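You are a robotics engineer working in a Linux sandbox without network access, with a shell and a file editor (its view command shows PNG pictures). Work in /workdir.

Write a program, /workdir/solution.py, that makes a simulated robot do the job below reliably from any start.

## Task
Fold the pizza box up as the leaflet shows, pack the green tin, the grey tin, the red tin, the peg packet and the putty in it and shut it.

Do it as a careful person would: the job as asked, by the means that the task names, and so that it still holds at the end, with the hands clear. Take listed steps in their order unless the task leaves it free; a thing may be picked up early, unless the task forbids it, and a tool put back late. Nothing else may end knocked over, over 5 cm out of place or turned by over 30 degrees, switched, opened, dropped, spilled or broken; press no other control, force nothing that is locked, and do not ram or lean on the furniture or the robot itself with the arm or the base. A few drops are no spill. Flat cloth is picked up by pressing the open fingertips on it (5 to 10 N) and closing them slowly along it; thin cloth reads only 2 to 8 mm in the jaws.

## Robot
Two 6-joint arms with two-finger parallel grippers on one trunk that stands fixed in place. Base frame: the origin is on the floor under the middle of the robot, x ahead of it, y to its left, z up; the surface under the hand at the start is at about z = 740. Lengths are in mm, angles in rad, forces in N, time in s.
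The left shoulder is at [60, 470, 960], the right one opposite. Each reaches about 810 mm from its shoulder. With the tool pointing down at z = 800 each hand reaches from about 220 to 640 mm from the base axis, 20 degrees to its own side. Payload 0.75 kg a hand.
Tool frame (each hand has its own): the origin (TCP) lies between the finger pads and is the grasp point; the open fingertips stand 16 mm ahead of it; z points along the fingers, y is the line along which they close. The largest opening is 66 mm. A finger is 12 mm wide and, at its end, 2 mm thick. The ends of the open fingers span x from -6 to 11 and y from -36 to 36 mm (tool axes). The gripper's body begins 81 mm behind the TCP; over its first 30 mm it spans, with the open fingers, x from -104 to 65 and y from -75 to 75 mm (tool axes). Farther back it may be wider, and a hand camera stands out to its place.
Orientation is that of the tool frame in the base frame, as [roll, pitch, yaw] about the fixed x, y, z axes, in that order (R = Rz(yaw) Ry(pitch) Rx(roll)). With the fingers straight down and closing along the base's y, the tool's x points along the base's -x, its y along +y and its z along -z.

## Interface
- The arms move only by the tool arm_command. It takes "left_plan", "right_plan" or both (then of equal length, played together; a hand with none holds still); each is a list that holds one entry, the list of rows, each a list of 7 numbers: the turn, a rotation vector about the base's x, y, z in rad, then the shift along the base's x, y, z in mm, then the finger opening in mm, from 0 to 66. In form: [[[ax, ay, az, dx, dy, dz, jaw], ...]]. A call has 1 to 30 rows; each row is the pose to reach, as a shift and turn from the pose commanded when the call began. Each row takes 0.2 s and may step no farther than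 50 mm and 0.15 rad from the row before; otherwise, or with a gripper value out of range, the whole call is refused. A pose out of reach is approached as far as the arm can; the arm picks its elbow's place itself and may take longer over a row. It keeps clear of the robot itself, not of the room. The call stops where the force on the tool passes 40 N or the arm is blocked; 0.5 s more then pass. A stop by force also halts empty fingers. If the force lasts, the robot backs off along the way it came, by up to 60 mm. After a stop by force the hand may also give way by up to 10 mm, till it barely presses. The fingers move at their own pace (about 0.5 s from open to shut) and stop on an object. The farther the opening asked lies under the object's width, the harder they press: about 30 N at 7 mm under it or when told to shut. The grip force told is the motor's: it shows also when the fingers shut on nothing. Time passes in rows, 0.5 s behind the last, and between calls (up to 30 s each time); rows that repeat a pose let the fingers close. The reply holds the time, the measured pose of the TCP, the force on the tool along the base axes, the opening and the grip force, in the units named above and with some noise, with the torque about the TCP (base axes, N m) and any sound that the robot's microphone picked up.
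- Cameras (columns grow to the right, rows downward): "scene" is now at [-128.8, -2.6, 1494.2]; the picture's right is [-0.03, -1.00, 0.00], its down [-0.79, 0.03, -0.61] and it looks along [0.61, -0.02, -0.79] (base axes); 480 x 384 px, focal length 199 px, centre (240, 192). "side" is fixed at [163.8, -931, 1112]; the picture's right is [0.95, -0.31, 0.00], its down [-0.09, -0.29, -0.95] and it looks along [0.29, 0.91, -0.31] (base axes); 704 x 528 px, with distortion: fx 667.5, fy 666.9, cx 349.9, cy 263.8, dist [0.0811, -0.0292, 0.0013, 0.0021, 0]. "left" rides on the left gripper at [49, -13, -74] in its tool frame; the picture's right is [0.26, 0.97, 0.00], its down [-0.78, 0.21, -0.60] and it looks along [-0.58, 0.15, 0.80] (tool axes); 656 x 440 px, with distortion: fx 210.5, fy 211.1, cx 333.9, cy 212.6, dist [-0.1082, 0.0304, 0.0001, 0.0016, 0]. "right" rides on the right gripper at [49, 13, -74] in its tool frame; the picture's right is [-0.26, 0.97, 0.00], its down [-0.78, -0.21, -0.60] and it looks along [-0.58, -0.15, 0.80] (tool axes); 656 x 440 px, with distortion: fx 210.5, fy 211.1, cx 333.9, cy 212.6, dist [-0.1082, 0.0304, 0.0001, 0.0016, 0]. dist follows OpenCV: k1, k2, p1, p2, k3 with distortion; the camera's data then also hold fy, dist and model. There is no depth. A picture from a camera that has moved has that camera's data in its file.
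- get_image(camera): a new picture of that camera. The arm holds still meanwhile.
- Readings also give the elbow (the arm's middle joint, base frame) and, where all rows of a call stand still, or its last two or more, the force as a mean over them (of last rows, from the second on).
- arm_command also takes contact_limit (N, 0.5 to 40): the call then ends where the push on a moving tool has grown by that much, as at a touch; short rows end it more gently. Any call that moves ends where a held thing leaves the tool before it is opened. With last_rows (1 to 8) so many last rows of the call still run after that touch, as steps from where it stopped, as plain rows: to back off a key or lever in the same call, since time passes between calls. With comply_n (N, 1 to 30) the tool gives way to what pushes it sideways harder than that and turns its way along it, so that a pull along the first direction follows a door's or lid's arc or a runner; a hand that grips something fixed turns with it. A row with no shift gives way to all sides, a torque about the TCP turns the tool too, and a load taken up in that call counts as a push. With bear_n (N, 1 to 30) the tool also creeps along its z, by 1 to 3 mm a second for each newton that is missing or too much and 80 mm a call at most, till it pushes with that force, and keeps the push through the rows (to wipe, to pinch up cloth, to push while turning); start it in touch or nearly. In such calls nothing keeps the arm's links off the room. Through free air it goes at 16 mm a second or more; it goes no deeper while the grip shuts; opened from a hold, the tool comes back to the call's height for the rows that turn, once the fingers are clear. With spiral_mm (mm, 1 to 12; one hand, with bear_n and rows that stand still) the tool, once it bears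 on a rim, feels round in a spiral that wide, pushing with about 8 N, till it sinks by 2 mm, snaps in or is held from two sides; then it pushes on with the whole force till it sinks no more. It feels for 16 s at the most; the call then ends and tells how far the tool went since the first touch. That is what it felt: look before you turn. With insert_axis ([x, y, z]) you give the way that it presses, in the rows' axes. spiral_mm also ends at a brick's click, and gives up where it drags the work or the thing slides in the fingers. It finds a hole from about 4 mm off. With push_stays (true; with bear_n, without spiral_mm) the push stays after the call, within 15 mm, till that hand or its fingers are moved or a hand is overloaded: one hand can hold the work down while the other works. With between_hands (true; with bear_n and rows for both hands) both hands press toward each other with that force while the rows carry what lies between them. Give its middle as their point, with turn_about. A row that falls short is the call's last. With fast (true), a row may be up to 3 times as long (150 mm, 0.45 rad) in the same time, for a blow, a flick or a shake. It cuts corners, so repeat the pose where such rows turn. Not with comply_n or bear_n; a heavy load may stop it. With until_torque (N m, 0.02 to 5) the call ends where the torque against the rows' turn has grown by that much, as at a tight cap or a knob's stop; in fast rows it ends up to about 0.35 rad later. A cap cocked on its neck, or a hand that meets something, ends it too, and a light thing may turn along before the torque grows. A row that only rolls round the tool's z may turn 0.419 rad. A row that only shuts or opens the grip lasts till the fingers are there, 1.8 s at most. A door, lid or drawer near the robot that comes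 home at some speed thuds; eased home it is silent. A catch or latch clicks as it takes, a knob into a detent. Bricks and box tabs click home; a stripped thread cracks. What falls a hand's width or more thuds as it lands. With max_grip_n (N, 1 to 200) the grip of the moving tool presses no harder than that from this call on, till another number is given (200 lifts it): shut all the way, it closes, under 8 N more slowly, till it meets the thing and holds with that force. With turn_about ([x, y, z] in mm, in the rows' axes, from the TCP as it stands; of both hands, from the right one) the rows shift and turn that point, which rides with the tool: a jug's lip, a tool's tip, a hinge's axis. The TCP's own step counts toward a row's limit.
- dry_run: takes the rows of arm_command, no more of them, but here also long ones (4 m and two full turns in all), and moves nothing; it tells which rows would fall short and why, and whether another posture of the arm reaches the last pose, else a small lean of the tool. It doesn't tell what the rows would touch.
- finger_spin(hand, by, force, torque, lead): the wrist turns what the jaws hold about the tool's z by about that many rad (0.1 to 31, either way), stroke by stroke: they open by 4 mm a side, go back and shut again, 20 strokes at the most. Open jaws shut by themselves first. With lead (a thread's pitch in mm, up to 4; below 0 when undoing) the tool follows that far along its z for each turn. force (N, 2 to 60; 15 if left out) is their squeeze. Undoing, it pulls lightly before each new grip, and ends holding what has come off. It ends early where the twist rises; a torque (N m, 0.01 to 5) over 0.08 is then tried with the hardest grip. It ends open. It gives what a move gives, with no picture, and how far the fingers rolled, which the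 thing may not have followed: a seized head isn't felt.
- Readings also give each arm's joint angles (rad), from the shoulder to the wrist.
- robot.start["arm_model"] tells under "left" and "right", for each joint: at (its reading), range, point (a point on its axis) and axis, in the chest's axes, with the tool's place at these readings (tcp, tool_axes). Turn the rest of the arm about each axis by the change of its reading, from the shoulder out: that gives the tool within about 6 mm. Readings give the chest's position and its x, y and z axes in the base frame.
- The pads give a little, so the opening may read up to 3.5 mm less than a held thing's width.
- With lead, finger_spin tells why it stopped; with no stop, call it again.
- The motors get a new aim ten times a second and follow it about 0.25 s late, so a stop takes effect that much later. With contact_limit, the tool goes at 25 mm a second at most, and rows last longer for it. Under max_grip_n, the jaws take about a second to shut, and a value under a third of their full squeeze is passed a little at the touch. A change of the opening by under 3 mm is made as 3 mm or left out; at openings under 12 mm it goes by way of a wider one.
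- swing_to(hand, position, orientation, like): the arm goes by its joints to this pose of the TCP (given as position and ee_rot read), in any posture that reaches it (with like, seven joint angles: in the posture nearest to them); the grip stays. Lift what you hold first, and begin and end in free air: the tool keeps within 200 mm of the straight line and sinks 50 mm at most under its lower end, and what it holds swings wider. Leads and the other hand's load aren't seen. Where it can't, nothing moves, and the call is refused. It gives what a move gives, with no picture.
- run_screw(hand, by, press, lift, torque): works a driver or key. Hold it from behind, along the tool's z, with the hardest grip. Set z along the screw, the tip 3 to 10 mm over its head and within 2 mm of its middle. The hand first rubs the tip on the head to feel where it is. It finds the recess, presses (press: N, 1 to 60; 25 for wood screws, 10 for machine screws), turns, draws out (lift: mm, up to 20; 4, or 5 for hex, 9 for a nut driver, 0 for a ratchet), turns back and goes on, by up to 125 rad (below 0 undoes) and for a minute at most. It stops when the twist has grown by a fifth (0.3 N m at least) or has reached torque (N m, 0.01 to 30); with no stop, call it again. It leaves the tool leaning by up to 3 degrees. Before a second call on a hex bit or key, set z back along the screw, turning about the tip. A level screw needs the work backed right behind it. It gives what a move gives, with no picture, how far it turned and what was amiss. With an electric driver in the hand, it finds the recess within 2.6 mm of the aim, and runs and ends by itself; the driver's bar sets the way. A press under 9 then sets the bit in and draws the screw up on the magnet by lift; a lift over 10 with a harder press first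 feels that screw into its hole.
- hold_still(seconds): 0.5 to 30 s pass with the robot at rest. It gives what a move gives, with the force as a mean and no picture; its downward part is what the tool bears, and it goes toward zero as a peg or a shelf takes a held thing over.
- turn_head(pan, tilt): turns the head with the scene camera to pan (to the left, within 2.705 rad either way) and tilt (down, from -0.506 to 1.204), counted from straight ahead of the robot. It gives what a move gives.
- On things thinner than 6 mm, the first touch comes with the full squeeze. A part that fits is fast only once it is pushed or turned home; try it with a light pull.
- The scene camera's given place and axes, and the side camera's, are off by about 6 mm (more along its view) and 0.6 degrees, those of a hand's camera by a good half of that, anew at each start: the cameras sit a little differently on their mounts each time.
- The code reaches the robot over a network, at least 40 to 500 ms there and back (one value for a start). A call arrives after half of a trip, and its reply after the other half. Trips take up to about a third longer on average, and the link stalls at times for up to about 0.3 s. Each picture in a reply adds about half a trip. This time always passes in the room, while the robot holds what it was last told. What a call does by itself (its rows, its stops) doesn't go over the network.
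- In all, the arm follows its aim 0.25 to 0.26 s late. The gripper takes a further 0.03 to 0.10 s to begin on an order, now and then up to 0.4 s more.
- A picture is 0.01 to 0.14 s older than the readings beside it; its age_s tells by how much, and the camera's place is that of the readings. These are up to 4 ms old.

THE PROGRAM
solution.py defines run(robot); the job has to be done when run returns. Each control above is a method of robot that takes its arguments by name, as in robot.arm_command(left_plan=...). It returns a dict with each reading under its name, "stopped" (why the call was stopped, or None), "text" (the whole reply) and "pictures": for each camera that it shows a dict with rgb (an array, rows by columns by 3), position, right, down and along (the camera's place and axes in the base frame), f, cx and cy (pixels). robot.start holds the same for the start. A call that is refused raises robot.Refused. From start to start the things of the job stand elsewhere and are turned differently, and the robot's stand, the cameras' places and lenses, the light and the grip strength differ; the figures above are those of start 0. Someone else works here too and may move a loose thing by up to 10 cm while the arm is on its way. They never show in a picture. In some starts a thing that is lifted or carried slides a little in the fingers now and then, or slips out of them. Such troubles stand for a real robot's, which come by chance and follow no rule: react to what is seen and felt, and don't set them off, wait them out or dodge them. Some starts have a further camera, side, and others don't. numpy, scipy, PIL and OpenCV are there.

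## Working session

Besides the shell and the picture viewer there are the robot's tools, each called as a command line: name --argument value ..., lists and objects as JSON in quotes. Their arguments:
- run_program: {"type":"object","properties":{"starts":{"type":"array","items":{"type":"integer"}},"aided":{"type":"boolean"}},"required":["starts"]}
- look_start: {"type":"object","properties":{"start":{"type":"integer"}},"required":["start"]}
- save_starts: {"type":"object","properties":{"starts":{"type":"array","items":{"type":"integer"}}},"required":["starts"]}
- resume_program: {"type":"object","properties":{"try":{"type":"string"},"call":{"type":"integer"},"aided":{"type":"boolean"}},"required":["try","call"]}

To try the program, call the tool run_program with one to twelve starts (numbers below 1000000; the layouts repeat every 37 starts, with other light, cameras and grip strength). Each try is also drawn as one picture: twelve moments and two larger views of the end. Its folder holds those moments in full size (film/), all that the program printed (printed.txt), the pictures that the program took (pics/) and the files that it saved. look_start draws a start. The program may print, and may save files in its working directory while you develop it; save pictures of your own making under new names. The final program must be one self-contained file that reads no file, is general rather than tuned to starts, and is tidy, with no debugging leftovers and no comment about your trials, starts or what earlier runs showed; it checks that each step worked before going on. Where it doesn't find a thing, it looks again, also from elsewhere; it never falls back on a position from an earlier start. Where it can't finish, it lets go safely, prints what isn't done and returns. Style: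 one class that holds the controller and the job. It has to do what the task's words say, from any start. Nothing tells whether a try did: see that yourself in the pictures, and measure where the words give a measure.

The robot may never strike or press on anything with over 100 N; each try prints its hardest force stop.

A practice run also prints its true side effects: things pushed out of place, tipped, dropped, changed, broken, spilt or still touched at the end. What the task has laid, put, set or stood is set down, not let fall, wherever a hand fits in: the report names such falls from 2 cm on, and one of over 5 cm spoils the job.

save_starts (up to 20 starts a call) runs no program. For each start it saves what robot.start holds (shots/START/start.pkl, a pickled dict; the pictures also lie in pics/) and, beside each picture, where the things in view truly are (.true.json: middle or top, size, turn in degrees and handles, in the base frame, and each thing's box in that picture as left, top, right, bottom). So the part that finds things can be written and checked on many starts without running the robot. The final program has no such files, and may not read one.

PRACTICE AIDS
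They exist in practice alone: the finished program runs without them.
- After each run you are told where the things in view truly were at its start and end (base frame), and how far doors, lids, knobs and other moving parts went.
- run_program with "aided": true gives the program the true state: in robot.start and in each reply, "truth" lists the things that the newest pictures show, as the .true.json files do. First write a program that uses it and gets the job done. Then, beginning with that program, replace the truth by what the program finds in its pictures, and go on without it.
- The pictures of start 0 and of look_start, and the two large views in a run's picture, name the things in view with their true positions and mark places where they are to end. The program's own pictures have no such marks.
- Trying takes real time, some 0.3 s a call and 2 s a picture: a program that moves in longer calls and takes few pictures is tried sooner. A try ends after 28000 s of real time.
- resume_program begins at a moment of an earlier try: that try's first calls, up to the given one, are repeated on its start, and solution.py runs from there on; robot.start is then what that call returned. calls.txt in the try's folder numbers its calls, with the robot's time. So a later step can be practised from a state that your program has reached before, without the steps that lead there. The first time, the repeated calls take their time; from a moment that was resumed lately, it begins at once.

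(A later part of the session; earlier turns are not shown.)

run_program --starts '[2,5,6,7,8,9,10,11,12,13]' --aided true

```text
start 2: the program ran to its end; ended at 751 s after 276 calls; force stops 0; side effects: none; picture: runs/058_start2/film.png
truly, at the start (base frame, mm): pizza box middle [361.0, -26.0, 741.0], turned -178.0 degrees; green tin middle [562.0, 15.0, 752.0], turned 104.0 degrees; pizza box inside top [361.0, -28.0, 743.0], turned -178.0 degrees; grey tin middle [579.0, 99.0, 752.0], turned 154.0 degrees; red tin middle [635.0, 72.0, 752.0], turned 96.0 degrees; peg packet middle [601.0, -87.0, 749.0], turned 168.0 degrees; putty middle [592.0, -183.0, 750.0], turned 64.0 degrees; pizza box inner wall middle [354.0, 156.0, 741.0], turned to -0.0 degrees (shut 90.0, open 0.0); pizza box wall top middle [355.0, 127.0, 741.0], turned to -0.0 degrees (shut 90.0, open 0.0); pizza box front wall middle [356.0, 97.0, 741.0], turned to -0.0 degrees (shut 90.0, open 0.0); pizza box right front ear middle [238.0, 92.0, 741.0], turned to -0.0 degrees (shut 90.0, open 0.0); pizza box back wall middle [366.0, -149.0, 741.0], turned to -0.0 degrees (shut 90.0, open 0.0); pizza box right back ear middle [248.0, -153.0, 741.0], turned to 0.0 degrees (shut 90.0, open 0.0); pizza box left front ear middle [474.0, 101.0, 741.0], turned to -0.0 degrees (shut 90.0, open 0.0); pizza box right side middle [243.0, -31.0, 741.0], turned to 0.0 degrees (shut 90.0, open 0.0); pizza box lid middle [371.0, -267.0, 741.0], turned to 0.0 degrees (shut 90.0, open 0.0)
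truly, at the end (base frame, mm): pizza box middle [342.0, -9.0, 741.0], turned -180.0 degrees; green tin middle [341.0, 35.0, 755.0], turned 165.0 degrees; pizza box inside top [342.0, -10.0, 743.0], turned -180.0 degrees; grey tin middle [594.0, 4.0, 752.0], turned 159.0 degrees; red tin middle [635.0, 72.0, 752.0], turned 96.0 degrees; peg packet middle [601.0, -87.0, 749.0], turned 168.0 degrees; putty middle [592.0, -183.0, 750.0], turned 64.0 degrees; pizza box lid flap middle [344.0, -310.0, 876.0], turned to 69.6 degrees (shut 90.0, open 0.0); pizza box left lid wing middle [430.0, -225.0, 831.0], turned to 89.5 degrees (shut 90.0, open 0.0); pizza box lid middle [343.0, -232.0, 811.0], turned to -1.1 degrees (shut 90.0, open 0.0); pizza box wall top middle [341.0, 85.0, 795.0], turned to 87.7 degrees (shut 90.0, open 0.0); pizza box right lid wing middle [256.0, -226.0, 831.0], turned to 90.2 degrees (shut 90.0, open 0.0); pizza box left front ear middle [403.0, 85.0, 768.0], turned to 89.6 degrees (shut 90.0, open 0.0); pizza box front wall middle [341.0, 88.0, 768.0], turned to 89.5 degrees (shut 90.0, open 0.0); pizza box inner wall middle [341.0, 81.0, 769.0], turned to 91.6 degrees (shut 90.0, open 0.0); pizza box right front ear middle [279.0, 84.0, 768.0], turned to 89.6 degrees (shut 90.0, open 0.0)
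truly, parts that move: pizza box inner wall turns from 90 (shut) to 0 (open) degrees: -0 at the start, -2.3 to 111.2 on the way, 91.6 at the end; pizza box wall top turns from 90 (shut) to 0 (open) degrees: -0 at the start, -0.5 to 96.9 on the way, 87.7 at the end; pizza box front wall turns from 90 (shut) to 0 (open) degrees: -0 at the start, -0 to 91.1 on the way, 89.5 at the end; pizza box right front ear turns from 90 (shut) to 0 (open) degrees: -0 at the start, -15 to 149.7 on the way, 89.6 at the end; pizza box back wall turns from 90 (shut) to 0 (open) degrees: -0 at the start, -0.7 to 80 on the way, 29.2 at the end; pizza box right back ear turns from 90 (shut) to 0 (open) degrees: 0 at the start, -14.5 to 149.7 on the way, 88.7 at the end; pizza box left front ear turns from 90 (shut) to 0 (open) degrees: -0 at the start, -15.8 to 150.2 on the way, 89.6 at the end; pizza box right side turns from 90 (shut) to 0 (open) degrees: 0 at the start, 0 to 139.8 on the way, 89.5 at the end

start 5: the program ran to its end; ended at 990 s after 395 calls; force stops 0; side effects: none; picture: runs/058_start5/film.png
truly, at the start (base frame, mm): pizza box middle [297.0, -53.0, 741.0], turned 179.0 degrees; green tin middle [491.0, 86.0, 752.0], turned 91.0 degrees; pizza box inside top [297.0, -55.0, 743.0], turned 179.0 degrees; grey tin middle [627.0, 190.0, 752.0], turned -134.0 degrees; red tin middle [566.0, -123.0, 752.0], turned 94.0 degrees; peg packet middle [510.0, 6.0, 749.0], turned -11.0 degrees; putty middle [506.0, -205.0, 750.0], turned 70.0 degrees; pizza box inner wall middle [301.0, 129.0, 741.0], turned to -0.0 degrees (shut 90.0, open 0.0); pizza box wall top middle [301.0, 100.0, 741.0], turned to -0.0 degrees (shut 90.0, open 0.0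); pizza box front wall middle [300.0, 70.0, 741.0], turned to -0.0 degrees (shut 90.0, open 0.0); pizza box left front ear middle [418.0, 66.0, 741.0], turned to -0.0 degrees (shut 90.0, open 0.0); pizza box back wall middle [294.0, -176.0, 741.0], turned to -0.0 degrees (shut 90.0, open 0.0); pizza box right front ear middle [182.0, 72.0, 741.0], turned to -0.0 degrees (shut 90.0, open 0.0); pizza box left back ear middle [412.0, -179.0, 741.0], turned to 0.0 degrees (shut 90.0, open 0.0); pizza box left side middle [415.0, -56.0, 741.0], turned to 0.0 degrees (shut 90.0, open 0.0); pizza box right back ear middle [176.0, -173.0, 741.0], turned to 0.0 degrees (shut 90.0, open 0.0)
truly, at the end (base frame, mm): pizza box middle [343.0, -7.0, 741.0], turned -180.0 degrees; green tin middle [342.0, 34.0, 755.0], turned 31.0 degrees; pizza box inside top [343.0, -8.0, 743.0], turned -180.0 degrees; grey tin middle [396.0, 11.0, 755.0], turned -134.0 degrees; red tin middle [287.0, 10.0, 755.0], turned -81.0 degrees; peg packet middle [304.0, -53.0, 752.0], turned 150.0 degrees; putty middle [377.0, -50.0, 753.0], turned 150.0 degrees; pizza box wall top middle [342.0, 87.0, 794.0], turned to 92.0 degrees (shut 90.0, open 0.0); pizza box left front ear middle [405.0, 87.0, 768.0], turned to 89.6 degrees (shut 90.0, open 0.0); pizza box lid flap middle [342.0, 79.0, 772.0], turned to 87.2 degrees (shut 90.0, open 0.0); pizza box front wall middle [342.0, 90.0, 768.0], turned to 89.5 degrees (shut 90.0, open 0.0); pizza box inner wall middle [342.0, 83.0, 768.0], turned to 87.3 degrees (shut 90.0, open 0.0); pizza box lid middle [343.0, -14.0, 794.0], turned to 92.5 degrees (shut 90.0, open 0.0); pizza box left lid wing middle [430.0, -10.0, 773.0], turned to 88.9 degrees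 (shut 90.0, open 0.0); pizza box left side middle [435.0, -6.0, 768.0], turned to 89.6 degrees (shut 90.0, open 0.0); pizza box right lid wing middle [256.0, -11.0, 773.0], turned to 89.8 degrees (shut 90.0, open 0.0)
truly, parts that move: pizza box inner wall turns from 90 (shut) to 0 (open) degrees: -0 at the start, -1.8 to 111.8 on the way, 87.3 at the end; pizza box wall top turns from 90 (shut) to 0 (open) degrees: -0 at the start, -0 to 92.1 on the way, 92 at the end; pizza box front wall turns from 90 (shut) to 0 (open) degrees: -0 at the start, -0 to 91.7 on the way, 89.5 at the end; pizza box left front ear turns from 90 (shut) to 0 (open) degrees: -0 at the start, -15 to 151 on the way, 89.6 at the end; pizza box back wall turns from 90 (shut) to 0 (open) degrees: -0 at the start, -1 to 90.5 on the way, 87.6 at the end; pizza box right front ear turns from 90 (shut) to 0 (open) degrees: -0 at the start, -14.9 to 150.1 on the way, 89.6 at the end; pizza box left back ear turns from 90 (shut) to 0 (open) degrees: 0 at the start, -14.1 to 149.7 on the way, 89.5 at the end; pizza box left side turns from 90 (shut) to 0 (open) degrees: 0 at the start, 0 to 141.5 on the way, 89.6 at the end

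start 6: the program ran to its end; ended at 528 s after 214 calls; force stops 1, the hardest at 40 N; side effects: none; picture: runs/058_start6/film.png
truly, at the start (base frame, mm): pizza box middle [298.0, -21.0, 741.0], turned 171.0 degrees; green tin middle [472.0, -10.0, 752.0], turned -117.0 degrees; pizza box inside top [298.0, -23.0, 743.0], turned 171.0 degrees; grey tin middle [556.0, 36.0, 752.0], turned -68.0 degrees; red tin middle [474.0, 190.0, 752.0], turned 87.0 degrees; peg packet middle [482.0, -193.0, 749.0], turned 100.0 degrees; putty middle [564.0, -38.0, 750.0], turned 95.0 degrees; pizza box front wall middle [318.0, 101.0, 741.0], turned to -0.0 degrees (shut 90.0, open 0.0); pizza box wall top middle [323.0, 130.0, 741.0], turned to -0.0 degrees (shut 90.0, open 0.0); pizza box inner wall middle [327.0, 159.0, 741.0], turned to -0.0 degrees (shut 90.0, open 0.0); pizza box left front ear middle [434.0, 81.0, 741.0], turned to -0.0 degrees (shut 90.0, open 0.0); pizza box right front ear middle [201.0, 119.0, 741.0], turned to -0.0 degrees (shut 90.0, open 0.0); pizza box back wall middle [278.0, -143.0, 741.0], turned to -0.0 degrees (shut 90.0, open 0.0); pizza box left side middle [415.0, -40.0, 741.0], turned to 0.0 degrees (shut 90.0, open 0.0); pizza box left back ear middle [395.0, -161.0, 741.0], turned to 0.0 degrees (shut 90.0, open 0.0); pizza box lid middle [259.0, -259.0, 741.0], turned to 0.0 degrees (shut 90.0, open 0.0)
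truly, at the end (base frame, mm): pizza box middle [406.0, -14.0, 741.0], turned -180.0 degrees; green tin middle [575.0, -285.0, 752.0], turned -148.0 degrees; pizza box inside top [406.0, -16.0, 743.0], turned -180.0 degrees; grey tin middle [571.0, 181.0, 752.0], turned -37.0 degrees; red tin middle [523.0, 187.0, 752.0], turned 87.0 degrees; peg packet middle [528.0, -376.0, 749.0], turned 59.0 degrees; putty middle [573.0, -198.0, 750.0], turned 75.0 degrees; pizza box wall top middle [405.0, 116.0, 786.0], turned to 30.5 degrees (shut 90.0, open 0.0); pizza box inner wall middle [405.0, 94.0, 803.0], turned to 67.4 degrees (shut 90.0, open 0.0); pizza box right side middle [310.0, -14.0, 768.0], turned to 80.8 degrees (shut 90.0, open 0.0); pizza box back wall middle [406.0, -137.0, 741.0], turned to 0.0 degrees (shut 90.0, open 0.0); pizza box right back ear middle [310.0, -137.0, 768.0], turned to -1.1 degrees (shut 90.0, open 0.0); pizza box front wall middle [405.0, 99.0, 762.0], turned to 51.2 degrees (shut 90.0, open 0.0); pizza box left side middle [500.0, -13.0, 768.0], turned to 84.7 degrees (shut 90.0, open 0.0); pizza box left front ear middle [470.0, 81.0, 771.0], turned to 88.0 degrees (shut 90.0, open 0.0); pizza box left back ear middle [502.0, -136.0, 768.0], turned to -2.9 degrees (shut 90.0, open 0.0)
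truly, parts that move: pizza box front wall turns from 90 (shut) to 0 (open) degrees: -0 at the start, -0 to 91.6 on the way, 51.2 at the end; pizza box wall top turns from 90 (shut) to 0 (open) degrees: -0 at the start, -0 to 58.7 on the way, 30.5 at the end; pizza box inner wall turns from 90 (shut) to 0 (open) degrees: -0 at the start, -1.6 to 125.2 on the way, 67.4 at the end; pizza box left front ear turns from 90 (shut) to 0 (open) degrees: -0 at the start, -15.8 to 150.3 on the way, 88 at the end; pizza box right front ear turns from 90 (shut) to 0 (open) degrees: -0 at the start, -14.9 to 150.2 on the way, 86.9 at the end; pizza box back wall turns from 90 (shut) to 0 (open) degrees: -0 at the start, -0 to 1.6 on the way, 0 at the end; pizza box left side turns from 90 (shut) to 0 (open) degrees: 0 at the start, 0 to 142 on the way, 84.7 at the end; pizza box left back ear turns from 90 (shut) to 0 (open) degrees: 0 at the start, -15.7 to 0.1 on the way, -2.9 at the end

start 7: the program ran to its end; ended at 1057 s after 412 calls; force stops 2, the hardest at 40 N; side effects: none; picture: runs/058_start7/film.png
truly, at the start (base frame, mm): pizza box middle [335.0, -114.0, 741.0], turned -164.0 degrees; green tin middle [472.0, 126.0, 752.0], turned 83.0 degrees; pizza box inside top [335.0, -115.0, 743.0], turned -164.0 degrees; grey tin middle [440.0, 195.0, 752.0], turned -41.0 degrees; red tin middle [584.0, 170.0, 752.0], turned -30.0 degrees; peg packet middle [549.0, 28.0, 749.0], turned 167.0 degrees; putty middle [557.0, -185.0, 750.0], turned 41.0 degrees; small gun middle [395.0, 346.0, 747.0], turned -90.0 degrees; pizza box inner wall middle [285.0, 62.0, 741.0], turned to -0.0 degrees (shut 90.0, open 0.0); small gun middle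 [345.0, 346.0, 747.0], turned -90.0 degrees; pizza box left front ear middle [415.0, 36.0, 741.0], turned to -0.0 degrees (shut 90.0, open 0.0); small gun middle [445.0, 346.0, 747.0], turned -90.0 degrees; pizza box wall top middle [293.0, 34.0, 741.0], turned to -0.0 degrees (shut 90.0, open 0.0); anchor locker middle [507.0, 320.0, 747.0], turned -90.0 degrees; pizza box front wall middle [301.0, 5.0, 741.0], turned to -0.0 degrees (shut 90.0, open 0.0); pizza box right side middle [221.0, -146.0, 741.0], turned to 0.0 degrees (shut 90.0, open 0.0)
truly, at the end (base frame, mm): pizza box middle [345.0, -13.0, 741.0], turned -179.0 degrees; green tin middle [344.0, 29.0, 755.0], turned 83.0 degrees; pizza box inside top [345.0, -14.0, 743.0], turned -179.0 degrees; grey tin middle [291.0, 4.0, 755.0], turned -99.0 degrees; red tin middle [397.0, 6.0, 755.0], turned -29.0 degrees; peg packet middle [383.0, -54.0, 752.0], turned 92.0 degrees; putty middle [307.0, -52.0, 753.0], turned -179.0 degrees; pizza box wall top middle [344.0, 81.0, 795.0], turned to 87.7 degrees (shut 90.0, open 0.0); pizza box left front ear middle [406.0, 82.0, 768.0], turned to 89.6 degrees (shut 90.0, open 0.0); pizza box front wall middle [344.0, 84.0, 768.0], turned to 89.5 degrees (shut 90.0, open 0.0); pizza box lid flap middle [344.0, 73.0, 770.0], turned to 86.8 degrees (shut 90.0, open 0.0); pizza box inner wall middle [344.0, 77.0, 769.0], turned to 91.6 degrees (shut 90.0, open 0.0); pizza box right front ear middle [282.0, 80.0, 768.0], turned to 89.6 degrees (shut 90.0, open 0.0); pizza box lid middle [346.0, -20.0, 793.0], turned to 93.0 degrees (shut 90.0, open 0.0); pizza box left lid wing middle [433.0, -15.0, 773.0], turned to 89.0 degrees (shut 90.0, open 0.0); pizza box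 left side middle [437.0, -11.0, 768.0], turned to 89.6 degrees (shut 90.0, open 0.0)
truly, parts that move: pizza box inner wall turns from 90 (shut) to 0 (open) degrees: -0 at the start, -0.5 to 111.1 on the way, 91.6 at the end; pizza box left front ear turns from 90 (shut) to 0 (open) degrees: -0 at the start, -16.3 to 150.1 on the way, 89.6 at the end; pizza box wall top turns from 90 (shut) to 0 (open) degrees: -0 at the start, -0.7 to 97 on the way, 87.7 at the end; pizza box front wall turns from 90 (shut) to 0 (open) degrees: -0 at the start, -0 to 90.9 on the way, 89.5 at the end; pizza box right side turns from 90 (shut) to 0 (open) degrees: 0 at the start, 0 to 142 on the way, 90.2 at the end; pizza box lid turns from 90 (shut) to 0 (open) degrees: 0 at the start, -7 to 93 on the way, 93 at the end; pizza box right lid wing turns from 90 (shut) to 0 (open) degrees: 0 at the start, 0 to 152.3 on the way, 90.2 at the end; pizza box back wall turns from 90 (shut) to 0 (open) degrees: -0 at the start, -0.4 to 90.5 on the way, 87.7 at the end

start 8: the program ran to its end; ended at 669 s after 275 calls; force stops 0; side effects: none; picture: runs/058_start8/film.png
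truly, at the start (base frame, mm): pizza box middle [307.0, -32.0, 741.0], turned -175.0 degrees; green tin middle [512.0, 142.0, 752.0], turned 95.0 degrees; pizza box inside top [307.0, -34.0, 743.0], turned -175.0 degrees; grey tin middle [590.0, 99.0, 752.0], turned 70.0 degrees; red tin middle [550.0, 37.0, 752.0], turned -116.0 degrees; peg packet middle [568.0, -86.0, 749.0], turned 172.0 degrees; putty middle [561.0, -206.0, 750.0], turned -53.0 degrees; pizza box back wall middle [319.0, -155.0, 741.0], turned to -0.0 degrees (shut 90.0, open 0.0); pizza box left back ear middle [436.0, -143.0, 741.0], turned to 0.0 degrees (shut 90.0, open 0.0); pizza box lid middle [330.0, -273.0, 741.0], turned to 0.0 degrees (shut 90.0, open 0.0); pizza box left lid wing middle [438.0, -266.0, 741.0], turned to 0.0 degrees (shut 90.0, open 0.0); pizza box left side middle [424.0, -21.0, 741.0], turned to 0.0 degrees (shut 90.0, open 0.0); pizza box wall top middle [292.0, 120.0, 741.0], turned to -0.0 degrees (shut 90.0, open 0.0); pizza box inner wall middle [289.0, 149.0, 741.0], turned to -0.0 degrees (shut 90.0, open 0.0); pizza box front wall middle [295.0, 90.0, 741.0], turned to -0.0 degrees (shut 90.0, open 0.0); pizza box right lid wing middle [223.0, -286.0, 741.0], turned to 0.0 degrees (shut 90.0, open 0.0)
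truly, at the end (base frame, mm): pizza box middle [387.0, -13.0, 741.0], turned -178.0 degrees; green tin middle [514.0, 192.0, 752.0], turned 125.0 degrees; pizza box inside top [387.0, -14.0, 743.0], turned -178.0 degrees; grey tin middle [590.0, 99.0, 752.0], turned 70.0 degrees; red tin middle [562.0, 186.0, 752.0], turned -86.0 degrees; peg packet middle [564.0, -287.0, 749.0], turned 119.0 degrees; putty middle [561.0, -206.0, 750.0], turned -53.0 degrees; pizza box lid flap middle [395.0, -344.0, 847.0], turned to -0.2 degrees (shut 90.0, open 0.0); pizza box wall top middle [384.0, 81.0, 795.0], turned to 87.9 degrees (shut 90.0, open 0.0); pizza box lid middle [393.0, -242.0, 798.0], turned to 7.8 degrees (shut 90.0, open 0.0); pizza box left lid wing middle [484.0, -234.0, 818.0], turned to 77.3 degrees (shut 90.0, open 0.0); pizza box front wall middle [384.0, 84.0, 768.0], turned to 89.5 degrees (shut 90.0, open 0.0); pizza box inner wall middle [384.0, 77.0, 769.0], turned to 91.3 degrees (shut 90.0, open 0.0); pizza box left front ear middle [446.0, 82.0, 768.0], turned to 89.6 degrees (shut 90.0, open 0.0); pizza box right lid wing middle [285.0, -248.0, 799.0], turned to 0.2 degrees (shut 90.0, open 0.0); pizza box left side middle [478.0, -10.0, 768.0], turned to 89.7 degrees (shut 90.0, open 0.0)
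truly, parts that move: pizza box back wall turns from 90 (shut) to 0 (open) degrees: -0 at the start, -1 to 63.3 on the way, 18.1 at the end; pizza box left back ear turns from 90 (shut) to 0 (open) degrees: 0 at the start, -16.3 to 150.2 on the way, 88.7 at the end; pizza box lid turns from 90 (shut) to 0 (open) degrees: 0 at the start, -3.4 to 30.8 on the way, 7.8 at the end; pizza box left lid wing turns from 90 (shut) to 0 (open) degrees: 0 at the start, -6.1 to 130.7 on the way, 77.3 at the end; pizza box left side turns from 90 (shut) to 0 (open) degrees: 0 at the start, 0 to 142.2 on the way, 89.7 at the end; pizza box wall top turns from 90 (shut) to 0 (open) degrees: -0 at the start, -0 to 97 on the way, 87.9 at the end; pizza box inner wall turns from 90 (shut) to 0 (open) degrees: -0 at the start, -0 to 110.7 on the way, 91.3 at the end; pizza box front wall turns from 90 (shut) to 0 (open) degrees: -0 at the start, -0 to 90.9 on the way, 89.5 at the end

start 9: the program ran to its end; ended at 991 s after 394 calls; force stops 0; side effects: none; picture: runs/058_start9/film.png
truly, at the start (base frame, mm): pizza box middle [310.0, 101.0, 741.0], turned -175.0 degrees; green tin middle [512.0, 183.0, 752.0], turned 125.0 degrees; pizza box inside top [310.0, 100.0, 743.0], turned -175.0 degrees; grey tin middle [507.0, -121.0, 752.0], turned -156.0 degrees; red tin middle [677.0, 233.0, 752.0], turned 61.0 degrees; peg packet middle [526.0, -18.0, 749.0], turned -45.0 degrees; putty middle [495.0, -277.0, 750.0], turned 32.0 degrees; pizza box lid middle [329.0, -139.0, 741.0], turned to 0.0 degrees (shut 90.0, open 0.0); pizza box back wall middle [320.0, -22.0, 741.0], turned to -0.0 degrees (shut 90.0, open 0.0); pizza box left lid wing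 middle [437.0, -134.0, 741.0], turned to 0.0 degrees (shut 90.0, open 0.0); pizza box right lid wing middle [222.0, -151.0, 741.0], turned to 0.0 degrees (shut 90.0, open 0.0); pizza box left back ear middle [437.0, -11.0, 741.0], turned to 0.0 degrees (shut 90.0, open 0.0); pizza box lid flap middle [339.0, -252.0, 741.0], turned to 0.0 degrees (shut 90.0, open 0.0); pizza box right back ear middle [202.0, -30.0, 741.0], turned to 0.0 degrees (shut 90.0, open 0.0); pizza box front wall middle [300.0, 224.0, 741.0], turned to -0.0 degrees (shut 90.0, open 0.0); pizza box wall top middle [297.0, 254.0, 741.0], turned to -0.0 degrees (shut 90.0, open 0.0)
truly, at the end (base frame, mm): pizza box middle [346.0, -7.0, 741.0], turned -180.0 degrees; green tin middle [344.0, 21.0, 755.0], turned 94.0 degrees; pizza box inside top [346.0, -9.0, 743.0], turned -180.0 degrees; grey tin middle [290.0, 11.0, 755.0], turned -97.0 degrees; red tin middle [400.0, 22.0, 755.0], turned 91.0 degrees; peg packet middle [381.0, -48.0, 752.0], turned -90.0 degrees; putty middle [311.0, -48.0, 753.0], turned 29.0 degrees; pizza box wall top middle [346.0, 86.0, 795.0], turned to 87.3 degrees (shut 90.0, open 0.0); pizza box left front ear middle [408.0, 86.0, 768.0], turned to 89.6 degrees (shut 90.0, open 0.0); pizza box lid flap middle [346.0, 78.0, 773.0], turned to 87.6 degrees (shut 90.0, open 0.0); pizza box front wall middle [346.0, 89.0, 768.0], turned to 89.5 degrees (shut 90.0, open 0.0); pizza box inner wall middle [346.0, 82.0, 769.0], turned to 91.9 degrees (shut 90.0, open 0.0); pizza box right front ear middle [284.0, 86.0, 768.0], turned to 89.6 degrees (shut 90.0, open 0.0); pizza box lid middle [346.0, -15.0, 795.0], turned to 92.1 degrees (shut 90.0, open 0.0); pizza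 box left lid wing middle [434.0, -11.0, 774.0], turned to 89.3 degrees (shut 90.0, open 0.0); pizza box left side middle [438.0, -7.0, 768.0], turned to 89.6 degrees (shut 90.0, open 0.0)
truly, parts that move: pizza box lid turns from 90 (shut) to 0 (open) degrees: 0 at the start, -5.5 to 92.8 on the way, 92.1 at the end; pizza box back wall turns from 90 (shut) to 0 (open) degrees: -0 at the start, -0.6 to 90.5 on the way, 87.6 at the end; pizza box left lid wing turns from 90 (shut) to 0 (open) degrees: 0 at the start, 0 to 152.8 on the way, 89.3 at the end; pizza box right lid wing turns from 90 (shut) to 0 (open) degrees: 0 at the start, 0 to 151.5 on the way, 90.2 at the end; pizza box left back ear turns from 90 (shut) to 0 (open) degrees: 0 at the start, -14.5 to 150.1 on the way, 89.5 at the end; pizza box lid flap turns from 90 (shut) to 0 (open) degrees: 0 at the start, -20.1 to 124.1 on the way, 87.6 at the end; pizza box right back ear turns from 90 (shut) to 0 (open) degrees: 0 at the start, -14.2 to 149.6 on the way, 89.5 at the end; pizza box front wall turns from 90 (shut) to 0 (open) degrees: -0 at the start, -0 to 91.3 on the way, 89.5 at the end

start 10: the program ran to its end; ended at 1092 s after 397 calls; force stops 1, the hardest at 40 N; side effects: none; picture: runs/058_start10/film.png
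truly, at the start (base frame, mm): pizza box middle [341.0, -76.0, 741.0], turned 166.0 degrees; green tin middle [652.0, 214.0, 752.0], turned -155.0 degrees; pizza box inside top [341.0, -77.0, 743.0], turned 166.0 degrees; grey tin middle [592.0, 51.0, 752.0], turned -16.0 degrees; red tin middle [582.0, -50.0, 752.0], turned -49.0 degrees; peg packet middle [588.0, -257.0, 749.0], turned 175.0 degrees; putty middle [493.0, -308.0, 750.0], turned -91.0 degrees; model hull middle [435.0, 630.0, 776.0], turned -90.0 degrees; mast tower middle [557.0, 680.0, 771.0], turned -90.0 degrees; pizza box back wall middle [311.0, -195.0, 741.0], turned to -0.0 degrees (shut 90.0, open 0.0); bridge middle [557.0, 760.0, 759.0], turned -90.0 degrees; mast platform middle [557.0, 605.0, 750.0], turned -90.0 degrees; mast middle [557.0, 538.0, 761.0], turned -90.0 degrees; pizza box right back ear middle [196.0, -165.0, 741.0], turned to 0.0 degrees (shut 90.0, open 0.0); pizza box left back ear middle [425.0, -223.0, 741.0], turned to 0.0 degrees (shut 90.0, open 0.0); pizza box lid middle [281.0, -309.0, 741.0], turned to 0.0 degrees (shut 90.0, open 0.0)
truly, at the end (base frame, mm): pizza box middle [347.0, -12.0, 741.0], turned -179.0 degrees; green tin middle [345.0, 30.0, 755.0], turned -64.0 degrees; pizza box inside top [347.0, -14.0, 743.0], turned -179.0 degrees; grey tin middle [399.0, 8.0, 755.0], turned 15.0 degrees; red tin middle [291.0, 7.0, 755.0], turned 102.0 degrees; peg packet middle [384.0, -53.0, 752.0], turned 151.0 degrees; putty middle [312.0, -52.0, 753.0], turned -149.0 degrees; pizza box wall top middle [345.0, 81.0, 795.0], turned to 87.6 degrees (shut 90.0, open 0.0); pizza box left front ear middle [407.0, 82.0, 768.0], turned to 89.6 degrees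 (shut 90.0, open 0.0); pizza box front wall middle [345.0, 85.0, 768.0], turned to 89.5 degrees (shut 90.0, open 0.0); pizza box lid flap middle [345.0, 73.0, 770.0], turned to 86.7 degrees (shut 90.0, open 0.0); pizza box inner wall middle [345.0, 78.0, 769.0], turned to 91.7 degrees (shut 90.0, open 0.0); pizza box right front ear middle [283.0, 80.0, 768.0], turned to 89.6 degrees (shut 90.0, open 0.0); pizza box lid middle [347.0, -19.0, 793.0], turned to 93.1 degrees (shut 90.0, open 0.0); pizza box left lid wing middle [434.0, -15.0, 772.0], turned to 89.2 degrees (shut 90.0, open 0.0); pizza box left side middle [438.0, -11.0, 768.0], turned to 89.6 degrees (shut 90.0, open 0.0)
truly, parts that move: pizza box back wall turns from 90 (shut) to 0 (open) degrees: -0 at the start, -1.6 to 90.5 on the way, 87.6 at the end; pizza box right back ear turns from 90 (shut) to 0 (open) degrees: 0 at the start, -14.6 to 150.2 on the way, 89.5 at the end; pizza box left back ear turns from 90 (shut) to 0 (open) degrees: 0 at the start, -17 to 149.4 on the way, 89.5 at the end; pizza box lid turns from 90 (shut) to 0 (open) degrees: 0 at the start, -3.5 to 93.1 on the way, 93.1 at the end; pizza box front wall turns from 90 (shut) to 0 (open) degrees: -0 at the start, -0 to 90.8 on the way, 89.5 at the end; pizza box wall top turns from 90 (shut) to 0 (open) degrees: -0 at the start, -0.1 to 97 on the way, 87.6 at the end; pizza box inner wall turns from 90 (shut) to 0 (open) degrees: -0 at the start, -1.6 to 111.1 on the way, 91.7 at the end; pizza box right lid wing turns from 90 (shut) to 0 (open) degrees: 0 at the start, 0 to 148.1 on the way, 88.2 at the end

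start 11: the program ran to its end; ended at 1077 s after 420 calls; force stops 0; side effects: none; picture: runs/058_start11/film.png
truly, at the start (base frame, mm): pizza box middle [328.0, 127.0, 741.0], turned 165.0 degrees; green tin middle [499.0, 35.0, 752.0], turned 11.0 degrees; pizza box inside top [327.0, 126.0, 743.0], turned 165.0 degrees; grey tin middle [699.0, 255.0, 752.0], turned -141.0 degrees; red tin middle [552.0, 81.0, 752.0], turned -176.0 degrees; peg packet middle [603.0, 234.0, 749.0], turned 98.0 degrees; putty middle [473.0, -82.0, 750.0], turned 82.0 degrees; pizza box left lid wing middle [368.0, -137.0, 741.0], turned to 0.0 degrees (shut 90.0, open 0.0); pizza box left back ear middle [410.0, -22.0, 741.0], turned to 0.0 degrees (shut 90.0, open 0.0); pizza box lid middle [265.0, -106.0, 741.0], turned to 0.0 degrees (shut 90.0, open 0.0); pizza box back wall middle [296.0, 8.0, 741.0], turned to -0.0 degrees (shut 90.0, open 0.0); pizza box wall top middle [368.0, 275.0, 741.0], turned to -0.0 degrees (shut 90.0, open 0.0); pizza box inner wall middle [376.0, 303.0, 741.0], turned to -0.0 degrees (shut 90.0, open 0.0); pizza box front wall middle [360.0, 246.0, 741.0], turned to -0.0 degrees (shut 90.0, open 0.0); pizza box lid flap middle [235.0, -215.0, 741.0], turned to 0.0 degrees (shut 90.0, open 0.0); pizza box left front ear middle [474.0, 215.0, 741.0], turned to -0.0 degrees (shut 90.0, open 0.0)
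truly, at the end (base frame, mm): pizza box middle [344.0, -6.0, 741.0], turned -179.0 degrees; green tin middle [343.0, 36.0, 755.0], turned 41.0 degrees; pizza box inside top [344.0, -7.0, 743.0], turned -179.0 degrees; grey tin middle [290.0, 13.0, 755.0], turned -110.0 degrees; red tin middle [398.0, 13.0, 755.0], turned -85.0 degrees; peg packet middle [380.0, -46.0, 752.0], turned 90.0 degrees; putty middle [310.0, -48.0, 753.0], turned -89.0 degrees; pizza box wall top middle [343.0, 88.0, 795.0], turned to 87.4 degrees (shut 90.0, open 0.0); pizza box left front ear middle [405.0, 89.0, 768.0], turned to 89.6 degrees (shut 90.0, open 0.0); pizza box front wall middle [343.0, 91.0, 768.0], turned to 89.5 degrees (shut 90.0, open 0.0); pizza box inner wall middle [343.0, 84.0, 769.0], turned to 91.8 degrees (shut 90.0, open 0.0); pizza box lid flap middle [343.0, 80.0, 766.0], turned to 87.7 degrees (shut 90.0, open 0.0); pizza box right front ear middle [281.0, 87.0, 768.0], turned to 89.6 degrees (shut 90.0, open 0.0); pizza box lid middle [344.0, -11.0, 791.0], turned to 92.4 degrees (shut 90.0, open 0.0); pizza box left lid wing middle [432.0, -7.0, 770.0], turned to 88.1 degrees (shut 90.0, open 0.0); pizza box left side middle [436.0, -4.0, 768.0], turned to 89.6 degrees (shut 90.0, open 0.0)
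truly, parts that move: pizza box left lid wing turns from 90 (shut) to 0 (open) degrees: 0 at the start, 0 to 143.7 on the way, 88.1 at the end; pizza box left back ear turns from 90 (shut) to 0 (open) degrees: 0 at the start, -14.7 to 149 on the way, 89.6 at the end; pizza box lid turns from 90 (shut) to 0 (open) degrees: 0 at the start, -3.3 to 92.7 on the way, 92.4 at the end; pizza box back wall turns from 90 (shut) to 0 (open) degrees: -0 at the start, -0.8 to 90.5 on the way, 89.6 at the end; pizza box wall top turns from 90 (shut) to 0 (open) degrees: -0 at the start, -0 to 96.4 on the way, 87.4 at the end; pizza box inner wall turns from 90 (shut) to 0 (open) degrees: -0 at the start, -1.4 to 109.1 on the way, 91.8 at the end; pizza box front wall turns from 90 (shut) to 0 (open) degrees: -0 at the start, -0 to 91.8 on the way, 89.5 at the end; pizza box lid flap turns from 90 (shut) to 0 (open) degrees: 0 at the start, -14.5 to 120 on the way, 87.7 at the end

start 12: the program ran to its end; ended at 998 s after 370 calls; force stops 0; side effects: none; picture: runs/058_start12/film.png
truly, at the start (base frame, mm): pizza box middle [299.0, -45.0, 741.0], turned 148.0 degrees; green tin middle [675.0, 161.0, 752.0], turned 135.0 degrees; pizza box inside top [298.0, -47.0, 743.0], turned 148.0 degrees; grey tin middle [534.0, 82.0, 752.0], turned 89.0 degrees; red tin middle [569.0, 171.0, 752.0], turned 141.0 degrees; peg packet middle [525.0, -112.0, 749.0], turned -51.0 degrees; putty middle [499.0, -227.0, 750.0], turned -77.0 degrees; pizza box left side middle [399.0, -108.0, 741.0], turned to -0.0 degrees (shut 90.0, open 0.0); pizza box left back ear middle [335.0, -212.0, 741.0], turned to 0.0 degrees (shut 90.0, open 0.0); pizza box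 back wall middle [234.0, -150.0, 741.0], turned to -0.0 degrees (shut 90.0, open 0.0); pizza box left front ear middle [464.0, -3.0, 741.0], turned to -0.0 degrees (shut 90.0, open 0.0); pizza box left lid wing middle [262.0, -310.0, 741.0], turned to 0.0 degrees (shut 90.0, open 0.0); pizza box right front ear middle [263.0, 121.0, 741.0], turned to -0.0 degrees (shut 90.0, open 0.0); pizza box inner wall middle [395.0, 110.0, 741.0], turned to -0.0 degrees (shut 90.0, open 0.0); pizza box lid middle [172.0, -250.0, 741.0], turned to 0.0 degrees (shut 90.0, open 0.0); pizza box wall top middle [380.0, 85.0, 741.0], turned to -0.0 degrees (shut 90.0, open 0.0)
truly, at the end (base frame, mm): pizza box middle [342.0, -9.0, 741.0], turned 180.0 degrees; green tin middle [395.0, 8.0, 755.0], turned 165.0 degrees; pizza box inside top [342.0, -10.0, 743.0], turned 180.0 degrees; grey tin middle [341.0, 33.0, 755.0], turned 179.0 degrees; red tin middle [286.0, 9.0, 755.0], turned 46.0 degrees; peg packet middle [377.0, -52.0, 752.0], turned -88.0 degrees; putty middle [305.0, -50.0, 753.0], turned -150.0 degrees; pizza box wall top middle [342.0, 85.0, 794.0], turned to 90.9 degrees (shut 90.0, open 0.0); pizza box left front ear middle [404.0, 85.0, 768.0], turned to 89.6 degrees (shut 90.0, open 0.0); pizza box lid flap middle [342.0, 77.0, 774.0], turned to 87.8 degrees (shut 90.0, open 0.0); pizza box front wall middle [342.0, 88.0, 768.0], turned to 89.5 degrees (shut 90.0, open 0.0); pizza box inner wall middle [342.0, 81.0, 768.0], turned to 88.3 degrees (shut 90.0, open 0.0); pizza box right front ear middle [279.0, 85.0, 768.0], turned to 89.6 degrees (shut 90.0, open 0.0); pizza box lid middle [342.0, -16.0, 795.0], turned to 91.9 degrees (shut 90.0, open 0.0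); pizza box left lid wing middle [429.0, -12.0, 774.0], turned to 88.6 degrees (shut 90.0, open 0.0); pizza box left side middle [433.0, -9.0, 768.0], turned to 89.6 degrees (shut 90.0, open 0.0)
truly, parts that move: pizza box left side turns from 90 (shut) to 0 (open) degrees: -0 at the start, -0 to 141.6 on the way, 89.6 at the end; pizza box left back ear turns from 90 (shut) to 0 (open) degrees: 0 at the start, -14.5 to 150.1 on the way, 89.5 at the end; pizza box back wall turns from 90 (shut) to 0 (open) degrees: -0 at the start, -0.6 to 90.5 on the way, 87.6 at the end; pizza box left front ear turns from 90 (shut) to 0 (open) degrees: -0 at the start, -14.9 to 150.1 on the way, 89.6 at the end; pizza box left lid wing turns from 90 (shut) to 0 (open) degrees: 0 at the start, 0 to 152.5 on the way, 88.6 at the end; pizza box right front ear turns from 90 (shut) to 0 (open) degrees: -0 at the start, -15.1 to 150 on the way, 89.6 at the end; pizza box inner wall turns from 90 (shut) to 0 (open) degrees: -0 at the start, -1.5 to 111 on the way, 88.3 at the end; pizza box lid turns from 90 (shut) to 0 (open) degrees: 0 at the start, -7.3 to 92.8 on the way, 91.9 at the end

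start 13: the program ran to its end; ended at 970 s after 377 calls; force stops 1, the hardest at 40 N; side effects: none; picture: runs/058_start13/film.png
truly, at the start (base frame, mm): pizza box middle [297.0, 11.0, 741.0], turned -175.0 degrees; green tin middle [621.0, 206.0, 752.0], turned 0.0 degrees; pizza box inside top [297.0, 9.0, 743.0], turned -175.0 degrees; grey tin middle [487.0, 29.0, 752.0], turned 130.0 degrees; red tin middle [533.0, -41.0, 752.0], turned -178.0 degrees; peg packet middle [551.0, -118.0, 749.0], turned 86.0 degrees; putty middle [557.0, -326.0, 750.0], turned -64.0 degrees; pizza box lid middle [317.0, -230.0, 741.0], turned to 0.0 degrees (shut 90.0, open 0.0); pizza box left lid wing middle [424.0, -225.0, 741.0], turned to 0.0 degrees (shut 90.0, open 0.0); pizza box back wall middle [307.0, -112.0, 741.0], turned to -0.0 degrees (shut 90.0, open 0.0); pizza box left back ear middle [425.0, -102.0, 741.0], turned to 0.0 degrees (shut 90.0, open 0.0); pizza box front wall middle [287.0, 133.0, 741.0], turned to -0.0 degrees (shut 90.0, open 0.0); pizza box lid flap middle [326.0, -343.0, 741.0], turned to 0.0 degrees (shut 90.0, open 0.0); pizza box right lid wing middle [209.0, -242.0, 741.0], turned to 0.0 degrees (shut 90.0, open 0.0); pizza box wall top middle [285.0, 163.0, 741.0], turned to -0.0 degrees (shut 90.0, open 0.0); pizza box inner wall middle [282.0, 192.0, 741.0], turned to -0.0 degrees (shut 90.0, open 0.0)
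truly, at the end (base frame, mm): pizza box middle [340.0, -8.0, 741.0], turned -179.0 degrees; green tin middle [340.0, 34.0, 755.0], turned 91.0 degrees; pizza box inside top [340.0, -10.0, 743.0], turned -179.0 degrees; grey tin middle [395.0, 14.0, 755.0], turned 131.0 degrees; red tin middle [284.0, 10.0, 755.0], turned 153.0 degrees; peg packet middle [375.0, -45.0, 752.0], turned 91.0 degrees; putty middle [303.0, -49.0, 753.0], turned -148.0 degrees; pizza box wall top middle [339.0, 86.0, 795.0], turned to 87.9 degrees (shut 90.0, open 0.0); pizza box left front ear middle [401.0, 86.0, 768.0], turned to 89.6 degrees (shut 90.0, open 0.0); pizza box front wall middle [339.0, 89.0, 768.0], turned to 89.5 degrees (shut 90.0, open 0.0); pizza box lid flap middle [339.0, 77.0, 771.0], turned to 86.8 degrees (shut 90.0, open 0.0); pizza box inner wall middle [339.0, 82.0, 769.0], turned to 91.3 degrees (shut 90.0, open 0.0); pizza box lid middle [340.0, -15.0, 794.0], turned to 93.0 degrees (shut 90.0, open 0.0); pizza box left lid wing middle [428.0, -10.0, 773.0], turned to 88.4 degrees (shut 90.0, open 0.0); pizza box left side middle [432.0, -7.0, 768.0], turned to 89.6 degrees (shut 90.0, open 0.0); pizza box right lid wing middle [253.0, -13.0, 773.0], turned to 89.6 degrees (shut 90.0, open 0.0)
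truly, parts that move: pizza box lid turns from 90 (shut) to 0 (open) degrees: 0 at the start, -3.3 to 93 on the way, 93 at the end; pizza box left lid wing turns from 90 (shut) to 0 (open) degrees: 0 at the start, 0 to 151.8 on the way, 88.4 at the end; pizza box back wall turns from 90 (shut) to 0 (open) degrees: -0 at the start, -0.9 to 90.5 on the way, 87.6 at the end; pizza box left back ear turns from 90 (shut) to 0 (open) degrees: 0 at the start, -13.7 to 149.8 on the way, 89.5 at the end; pizza box front wall turns from 90 (shut) to 0 (open) degrees: -0 at the start, -0 to 91.2 on the way, 89.5 at the end; pizza box lid flap turns from 90 (shut) to 0 (open) degrees: 0 at the start, -21.7 to 121.4 on the way, 86.8 at the end; pizza box right lid wing turns from 90 (shut) to 0 (open) degrees: 0 at the start, 0 to 151.6 on the way, 89.6 at the end; pizza box wall top turns from 90 (shut) to 0 (open) degrees: -0 at the start, -0.1 to 96.8 on the way, 87.9 at the end
```

```bash
cd /workdir; ./s 058 | grep -v -E "^real" | cut -c1-125
```

```text
== /workdir/runs/058_start10
  !! call 91 stopped: stopped in row 6 (left hand): the force on the tool passed its limit at 40 N (the readings are from aft
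Trouble with the near side: the near side stands at only 8 degrees
FINISHED
== /workdir/runs/058_start11
Trouble with the far wing: the far wing stands at only 87 degrees
  !! call 398 stopped: stopped in row 9 (left hand): the held thing left the tool; the commanded pose is now the measured one
FINISHED
== /workdir/runs/058_start12
  !! call 347 stopped: stopped in row 8 (left hand): the held thing left the tool; the commanded pose is now the measured one
FINISHED
== /workdir/runs/058_start13
  !! call 95 stopped: stopped in row 8 (left hand): the force on the tool passed its limit at 40 N (the readings are from aft
FINISHED
== /workdir/runs/058_start2
Trouble with packing the grey tin: no hand gets at the grey tin
Trouble with packing the grey tin: no hand gets at the grey tin
FAILED 15 packing the grey tin
== /workdir/runs/058_start5
  !! call 344 stopped: stopped in row 6 (right hand): the held thing left the tool; the commanded pose is now the measured on
Trouble with packing the putty: the putty slipped from the fingers
  !! call 372 stopped: stopped in row 8 (left hand): the held thing left the tool; the commanded pose is now the measured one
FINISHED
== /workdir/runs/058_start6
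  !! call 126 stopped: stopped in row 8 (left hand): the force on the tool passed its limit at 40 N (the readings are from af
Trouble with the front wall: the front stands at only 53 degrees
Trouble with the front wall: the inner wall isn't between the fingers
FAILED 6 the front wall
== /workdir/runs/058_start7
  !! call 109 stopped: stopped in row 6 (left hand): the force on the tool passed its limit at 40 N (the readings are from af
  !! call 116 stopped: stopped in row 6 (left hand): the force on the tool passed its limit at 40 N (the readings are from af
Trouble with the near side: the near side stands at only 10 degrees
FINISHED
== /workdir/runs/058_start8
Trouble with the far wing: the far wing stands at only 78 degrees
  !! call 258 stopped: stopped in row 23 (right hand): the held thing left the tool; the commanded pose is now the measured o
Trouble with the far wing: the far wing stands at only 79 degrees
FAILED 11 the far wing
== /workdir/runs/058_start9
Trouble with the front wall: the inner wall isn't between the fingers
FINISHED
```

```bash
cd /workdir; sed -n '/STEP 6/,$p' runs/058_start6/out.txt | cut -c1-200 | head -32; echo; sed -n '/STEP 6/,/STEP 7/p' runs/058_start9/out.txt | cut -c1-200 | head -12
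```

```text
== STEP 6 the front wall
[170] lifted R [-19.6 -39.7   2.3] e[ 0.2  0.3 -0.1] g0 f[ 2  2 26] L [ -4.9 149.9  61.5] e[ -9.9 -20.4   3.1] g39 f[ 1  1 -4] | NBE=-1.1 NFE=89 NS=81 inner=0.9 top=0.8
[173] lifted R [-19.7 -40.1   2.3] e[ 0.1 -0.1 -0.2] g0 f[ 0 -1 28] L [  5.7 160.   61.3] e[  0.7 -10.3   2.8] g40 f[ 3  6 -3] | front=12 inner=15 top=32
[175] under L [  4.5 185.3   4.2] e[-0.5 -1.4  1.9] g40 f[ 0  5 -1] | front=0 inner=-1.6 top=9
[176] 90 L [  4.7  81.7 110.9] e[-0.3 -0.5  0.2] g39 f[-6  6  0] | front=74 inner=7 top=25
[177] rest L [  3.9 190.   68.2] e[-1.1 -0.6 -1.4] g39 f[ 5 -3 -3] | front=34 inner=1.4 top=14
[179] pinch inner wall L [  6.4 166.4  55.7] e[ 1.4  1.2 -0.4] g2 f[-5  3  3] | front=33 inner=-0 top=12
[180] creased L [  7.  126.2  76.7] e[ 2.  -0.6  3.6] g2 f[-5  6  4] | front=48 inner=14 top=38
[181] up L [ 6.9 93.9 89.6] e[1.9 3.7 0.9] g2 f[-8 10  2] | front=83 inner=1.1 top=19
[182] over 15 L [ 6.5 69.4 88.7] e[ 1.5 -0.3  1.6] g31 f[ 6 -7  0] | front=88 inner=3.3 top=22
[183] over 35 L [ 6.3 59.7 84.9] e[1.3 0.3 1.6] g31 f[ 5 -4 -1] | FFE=95 NFE=94 front=91 inner=7 top=30
[184] over 60 L [ 6.2 50.  76.9] e[1.2 0.1 2.8] g31 f[ 6 -6  2] | FFE=105 FS=84 NFE=99 front=92 inner=11 top=48
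[185] over 85 L [ 6.1 46.7 67.2] e[1.1 0.7 5.6] g31 f[ 4 -3  6] | FFE=104 NFE=98 inner=42 top=43
[186] open L [ 5.1 86.3 62.2] e[ 0.1 -3.4  1.3] g64 f[ 7 -9  1] | FFE=92 NFE=94 NS=82 front=89 inner=44 top=50
[187] pliers L [ 2.4 79.5 13.4] e[-2.6 -6.5 -0.6] g40 f[ 2 -4  4] | FFE=89 FS=85 NFE=89 NS=85 inner=103 top=39
[188] squeezed L [ 1.3 84.   6.8] e[-3.7 -2.  -7.2] g28 f[ 1 -4  0] | FFE=90 FS=86 NFE=90 NS=86 box=403 -14 741 y1 t0 inner=113 top=41
[189] squeezed L [ 0.6 92.3  4.1] e[-4.4  0.3 -8.9] g13 f[-5  6  0] | FS=87 NS=87 box=403 -13 741 y1 t0 front=91 inner=125 top=50
[190] squeezed L [ 2.6 94.4  8.1] e[-2.4  2.4 -4.9] g11 f[-11  15   3] | FS=88 NS=88 back=1.6 box=404 -14 744 y1 t1 inner=121 top=58
[197] fit 0.80 [406.5 -10.1   0.3] err [0.3 0.8 0.5] front=53(52) top=80(30) inner=100(68) FFE=98(88) NFE=97(87)
Trouble with the front wall: the front stands at only 53 degrees
[203] fit 0.79 [406.4 -10.    0.3] err [0.2 0.9 0.6] front=53(52) top=79(30) inner=100(68) FFE=98(88) NFE=97(87)
[206] under L [  2.  176.    6.3] e[ -3.  -10.8   4. ] g39 f[ 0  0 -2] | FFE=88 FS=85 NFE=87 NS=81 back=0 box=406 -14 741 y0 t0 front=51 inner=67 top=31
[207] 90 L [  2.9  79.8 111.3] e[-2.1 -2.5  0.6] g39 f[-5  4  1] |
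[208] rest L [  5.2 190.9  69.3] e[ 0.2  0.3 -0.3] g39 f[ 5 -3 -3] | FBE=-2.9
[210] pinch inner wall L [  6.7 164.7  56.1] e[ 1.7 -0.5 -0. ] g0 f[-2  2  2] |
Trouble with the front wall: the inner wall isn't between the fingers
FAILED 6 the front wall
[214] end |
real 684

== STEP 6 the front wall
[154] lifted R [-18.7 -39.2   2.6] e[1.1 0.8 0.2] g0 f[ 1  0 26] L [ -5.7 148.7  61.5] e[-10.7 -21.6   3.1] g39 f[ 1 -1 -3] | FS=84 NFE=89 NS=83 front=0.7
[157] lifted R [-18.8 -39.5   2.6] e[1.  0.5 0.2] g0 f[ 2 -1 27] L [ -5.9 147.7  61.2] e[-10.9 -22.5   2.8] g39 f[ 1  0 -3] | front=0.9 inner=-0.8 top=-1.0
[160] lifted R [-18.9 -39.7   2.4] e[ 0.9  0.3 -0. ] g0 f[ 0 -2 28] L [ -7.2 145.6  61.3] e[-12.2 -24.6   2.9] g39 f[ 0 -1 -5] | box=396 -6 741 y0 t0 inner=-0.7 top=-0.8
[162] under L [  4.8 186.4   4.3] e[-0.2 -0.4  2. ] g40 f[ 0  4 -2] | front=1.0 top=-0.7
[163] 90 L [  2.   79.2 111.2] e[-3.  -3.   0.5] g39 f[-5  5  1] | FBE=-1.0 front=0 top=1.0
[164] rest L [  4.6 190.4  69.3] e[-0.4 -0.2 -0.3] g39 f[ 5 -3 -3] | inner=1.1
[166] pinch inner wall L [  5.1 164.7  56.8] e[ 0.1 -0.5  0.6] g0 f[-3  2  1] | top=0.9
Trouble with the front wall: the inner wall isn't between the fingers
[172] fit 0.95 [395.1  -6.5  -0.5] err [ 0.8 -0.3 -0.2] front=1(0) FFE=99(89) NFE=97(89)
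[176] lifted R [-20.9 -40.1   2.5] e[-1.1 -0.1  0. ] g0 f[-2 -3 28] L [  4.1 160.1  61.8] e[ -0.9 -10.2   3.4] g40 f[ 2  5 -3] | box=396 -5 741 y-1 t0 front=14 inner=15 top=30
[178] under L [  5.  186.1   4.3] e[ 0.  -0.7  2. ] g40 f[-1  6 -1] | front=0 inner=-1.6 top=8
```

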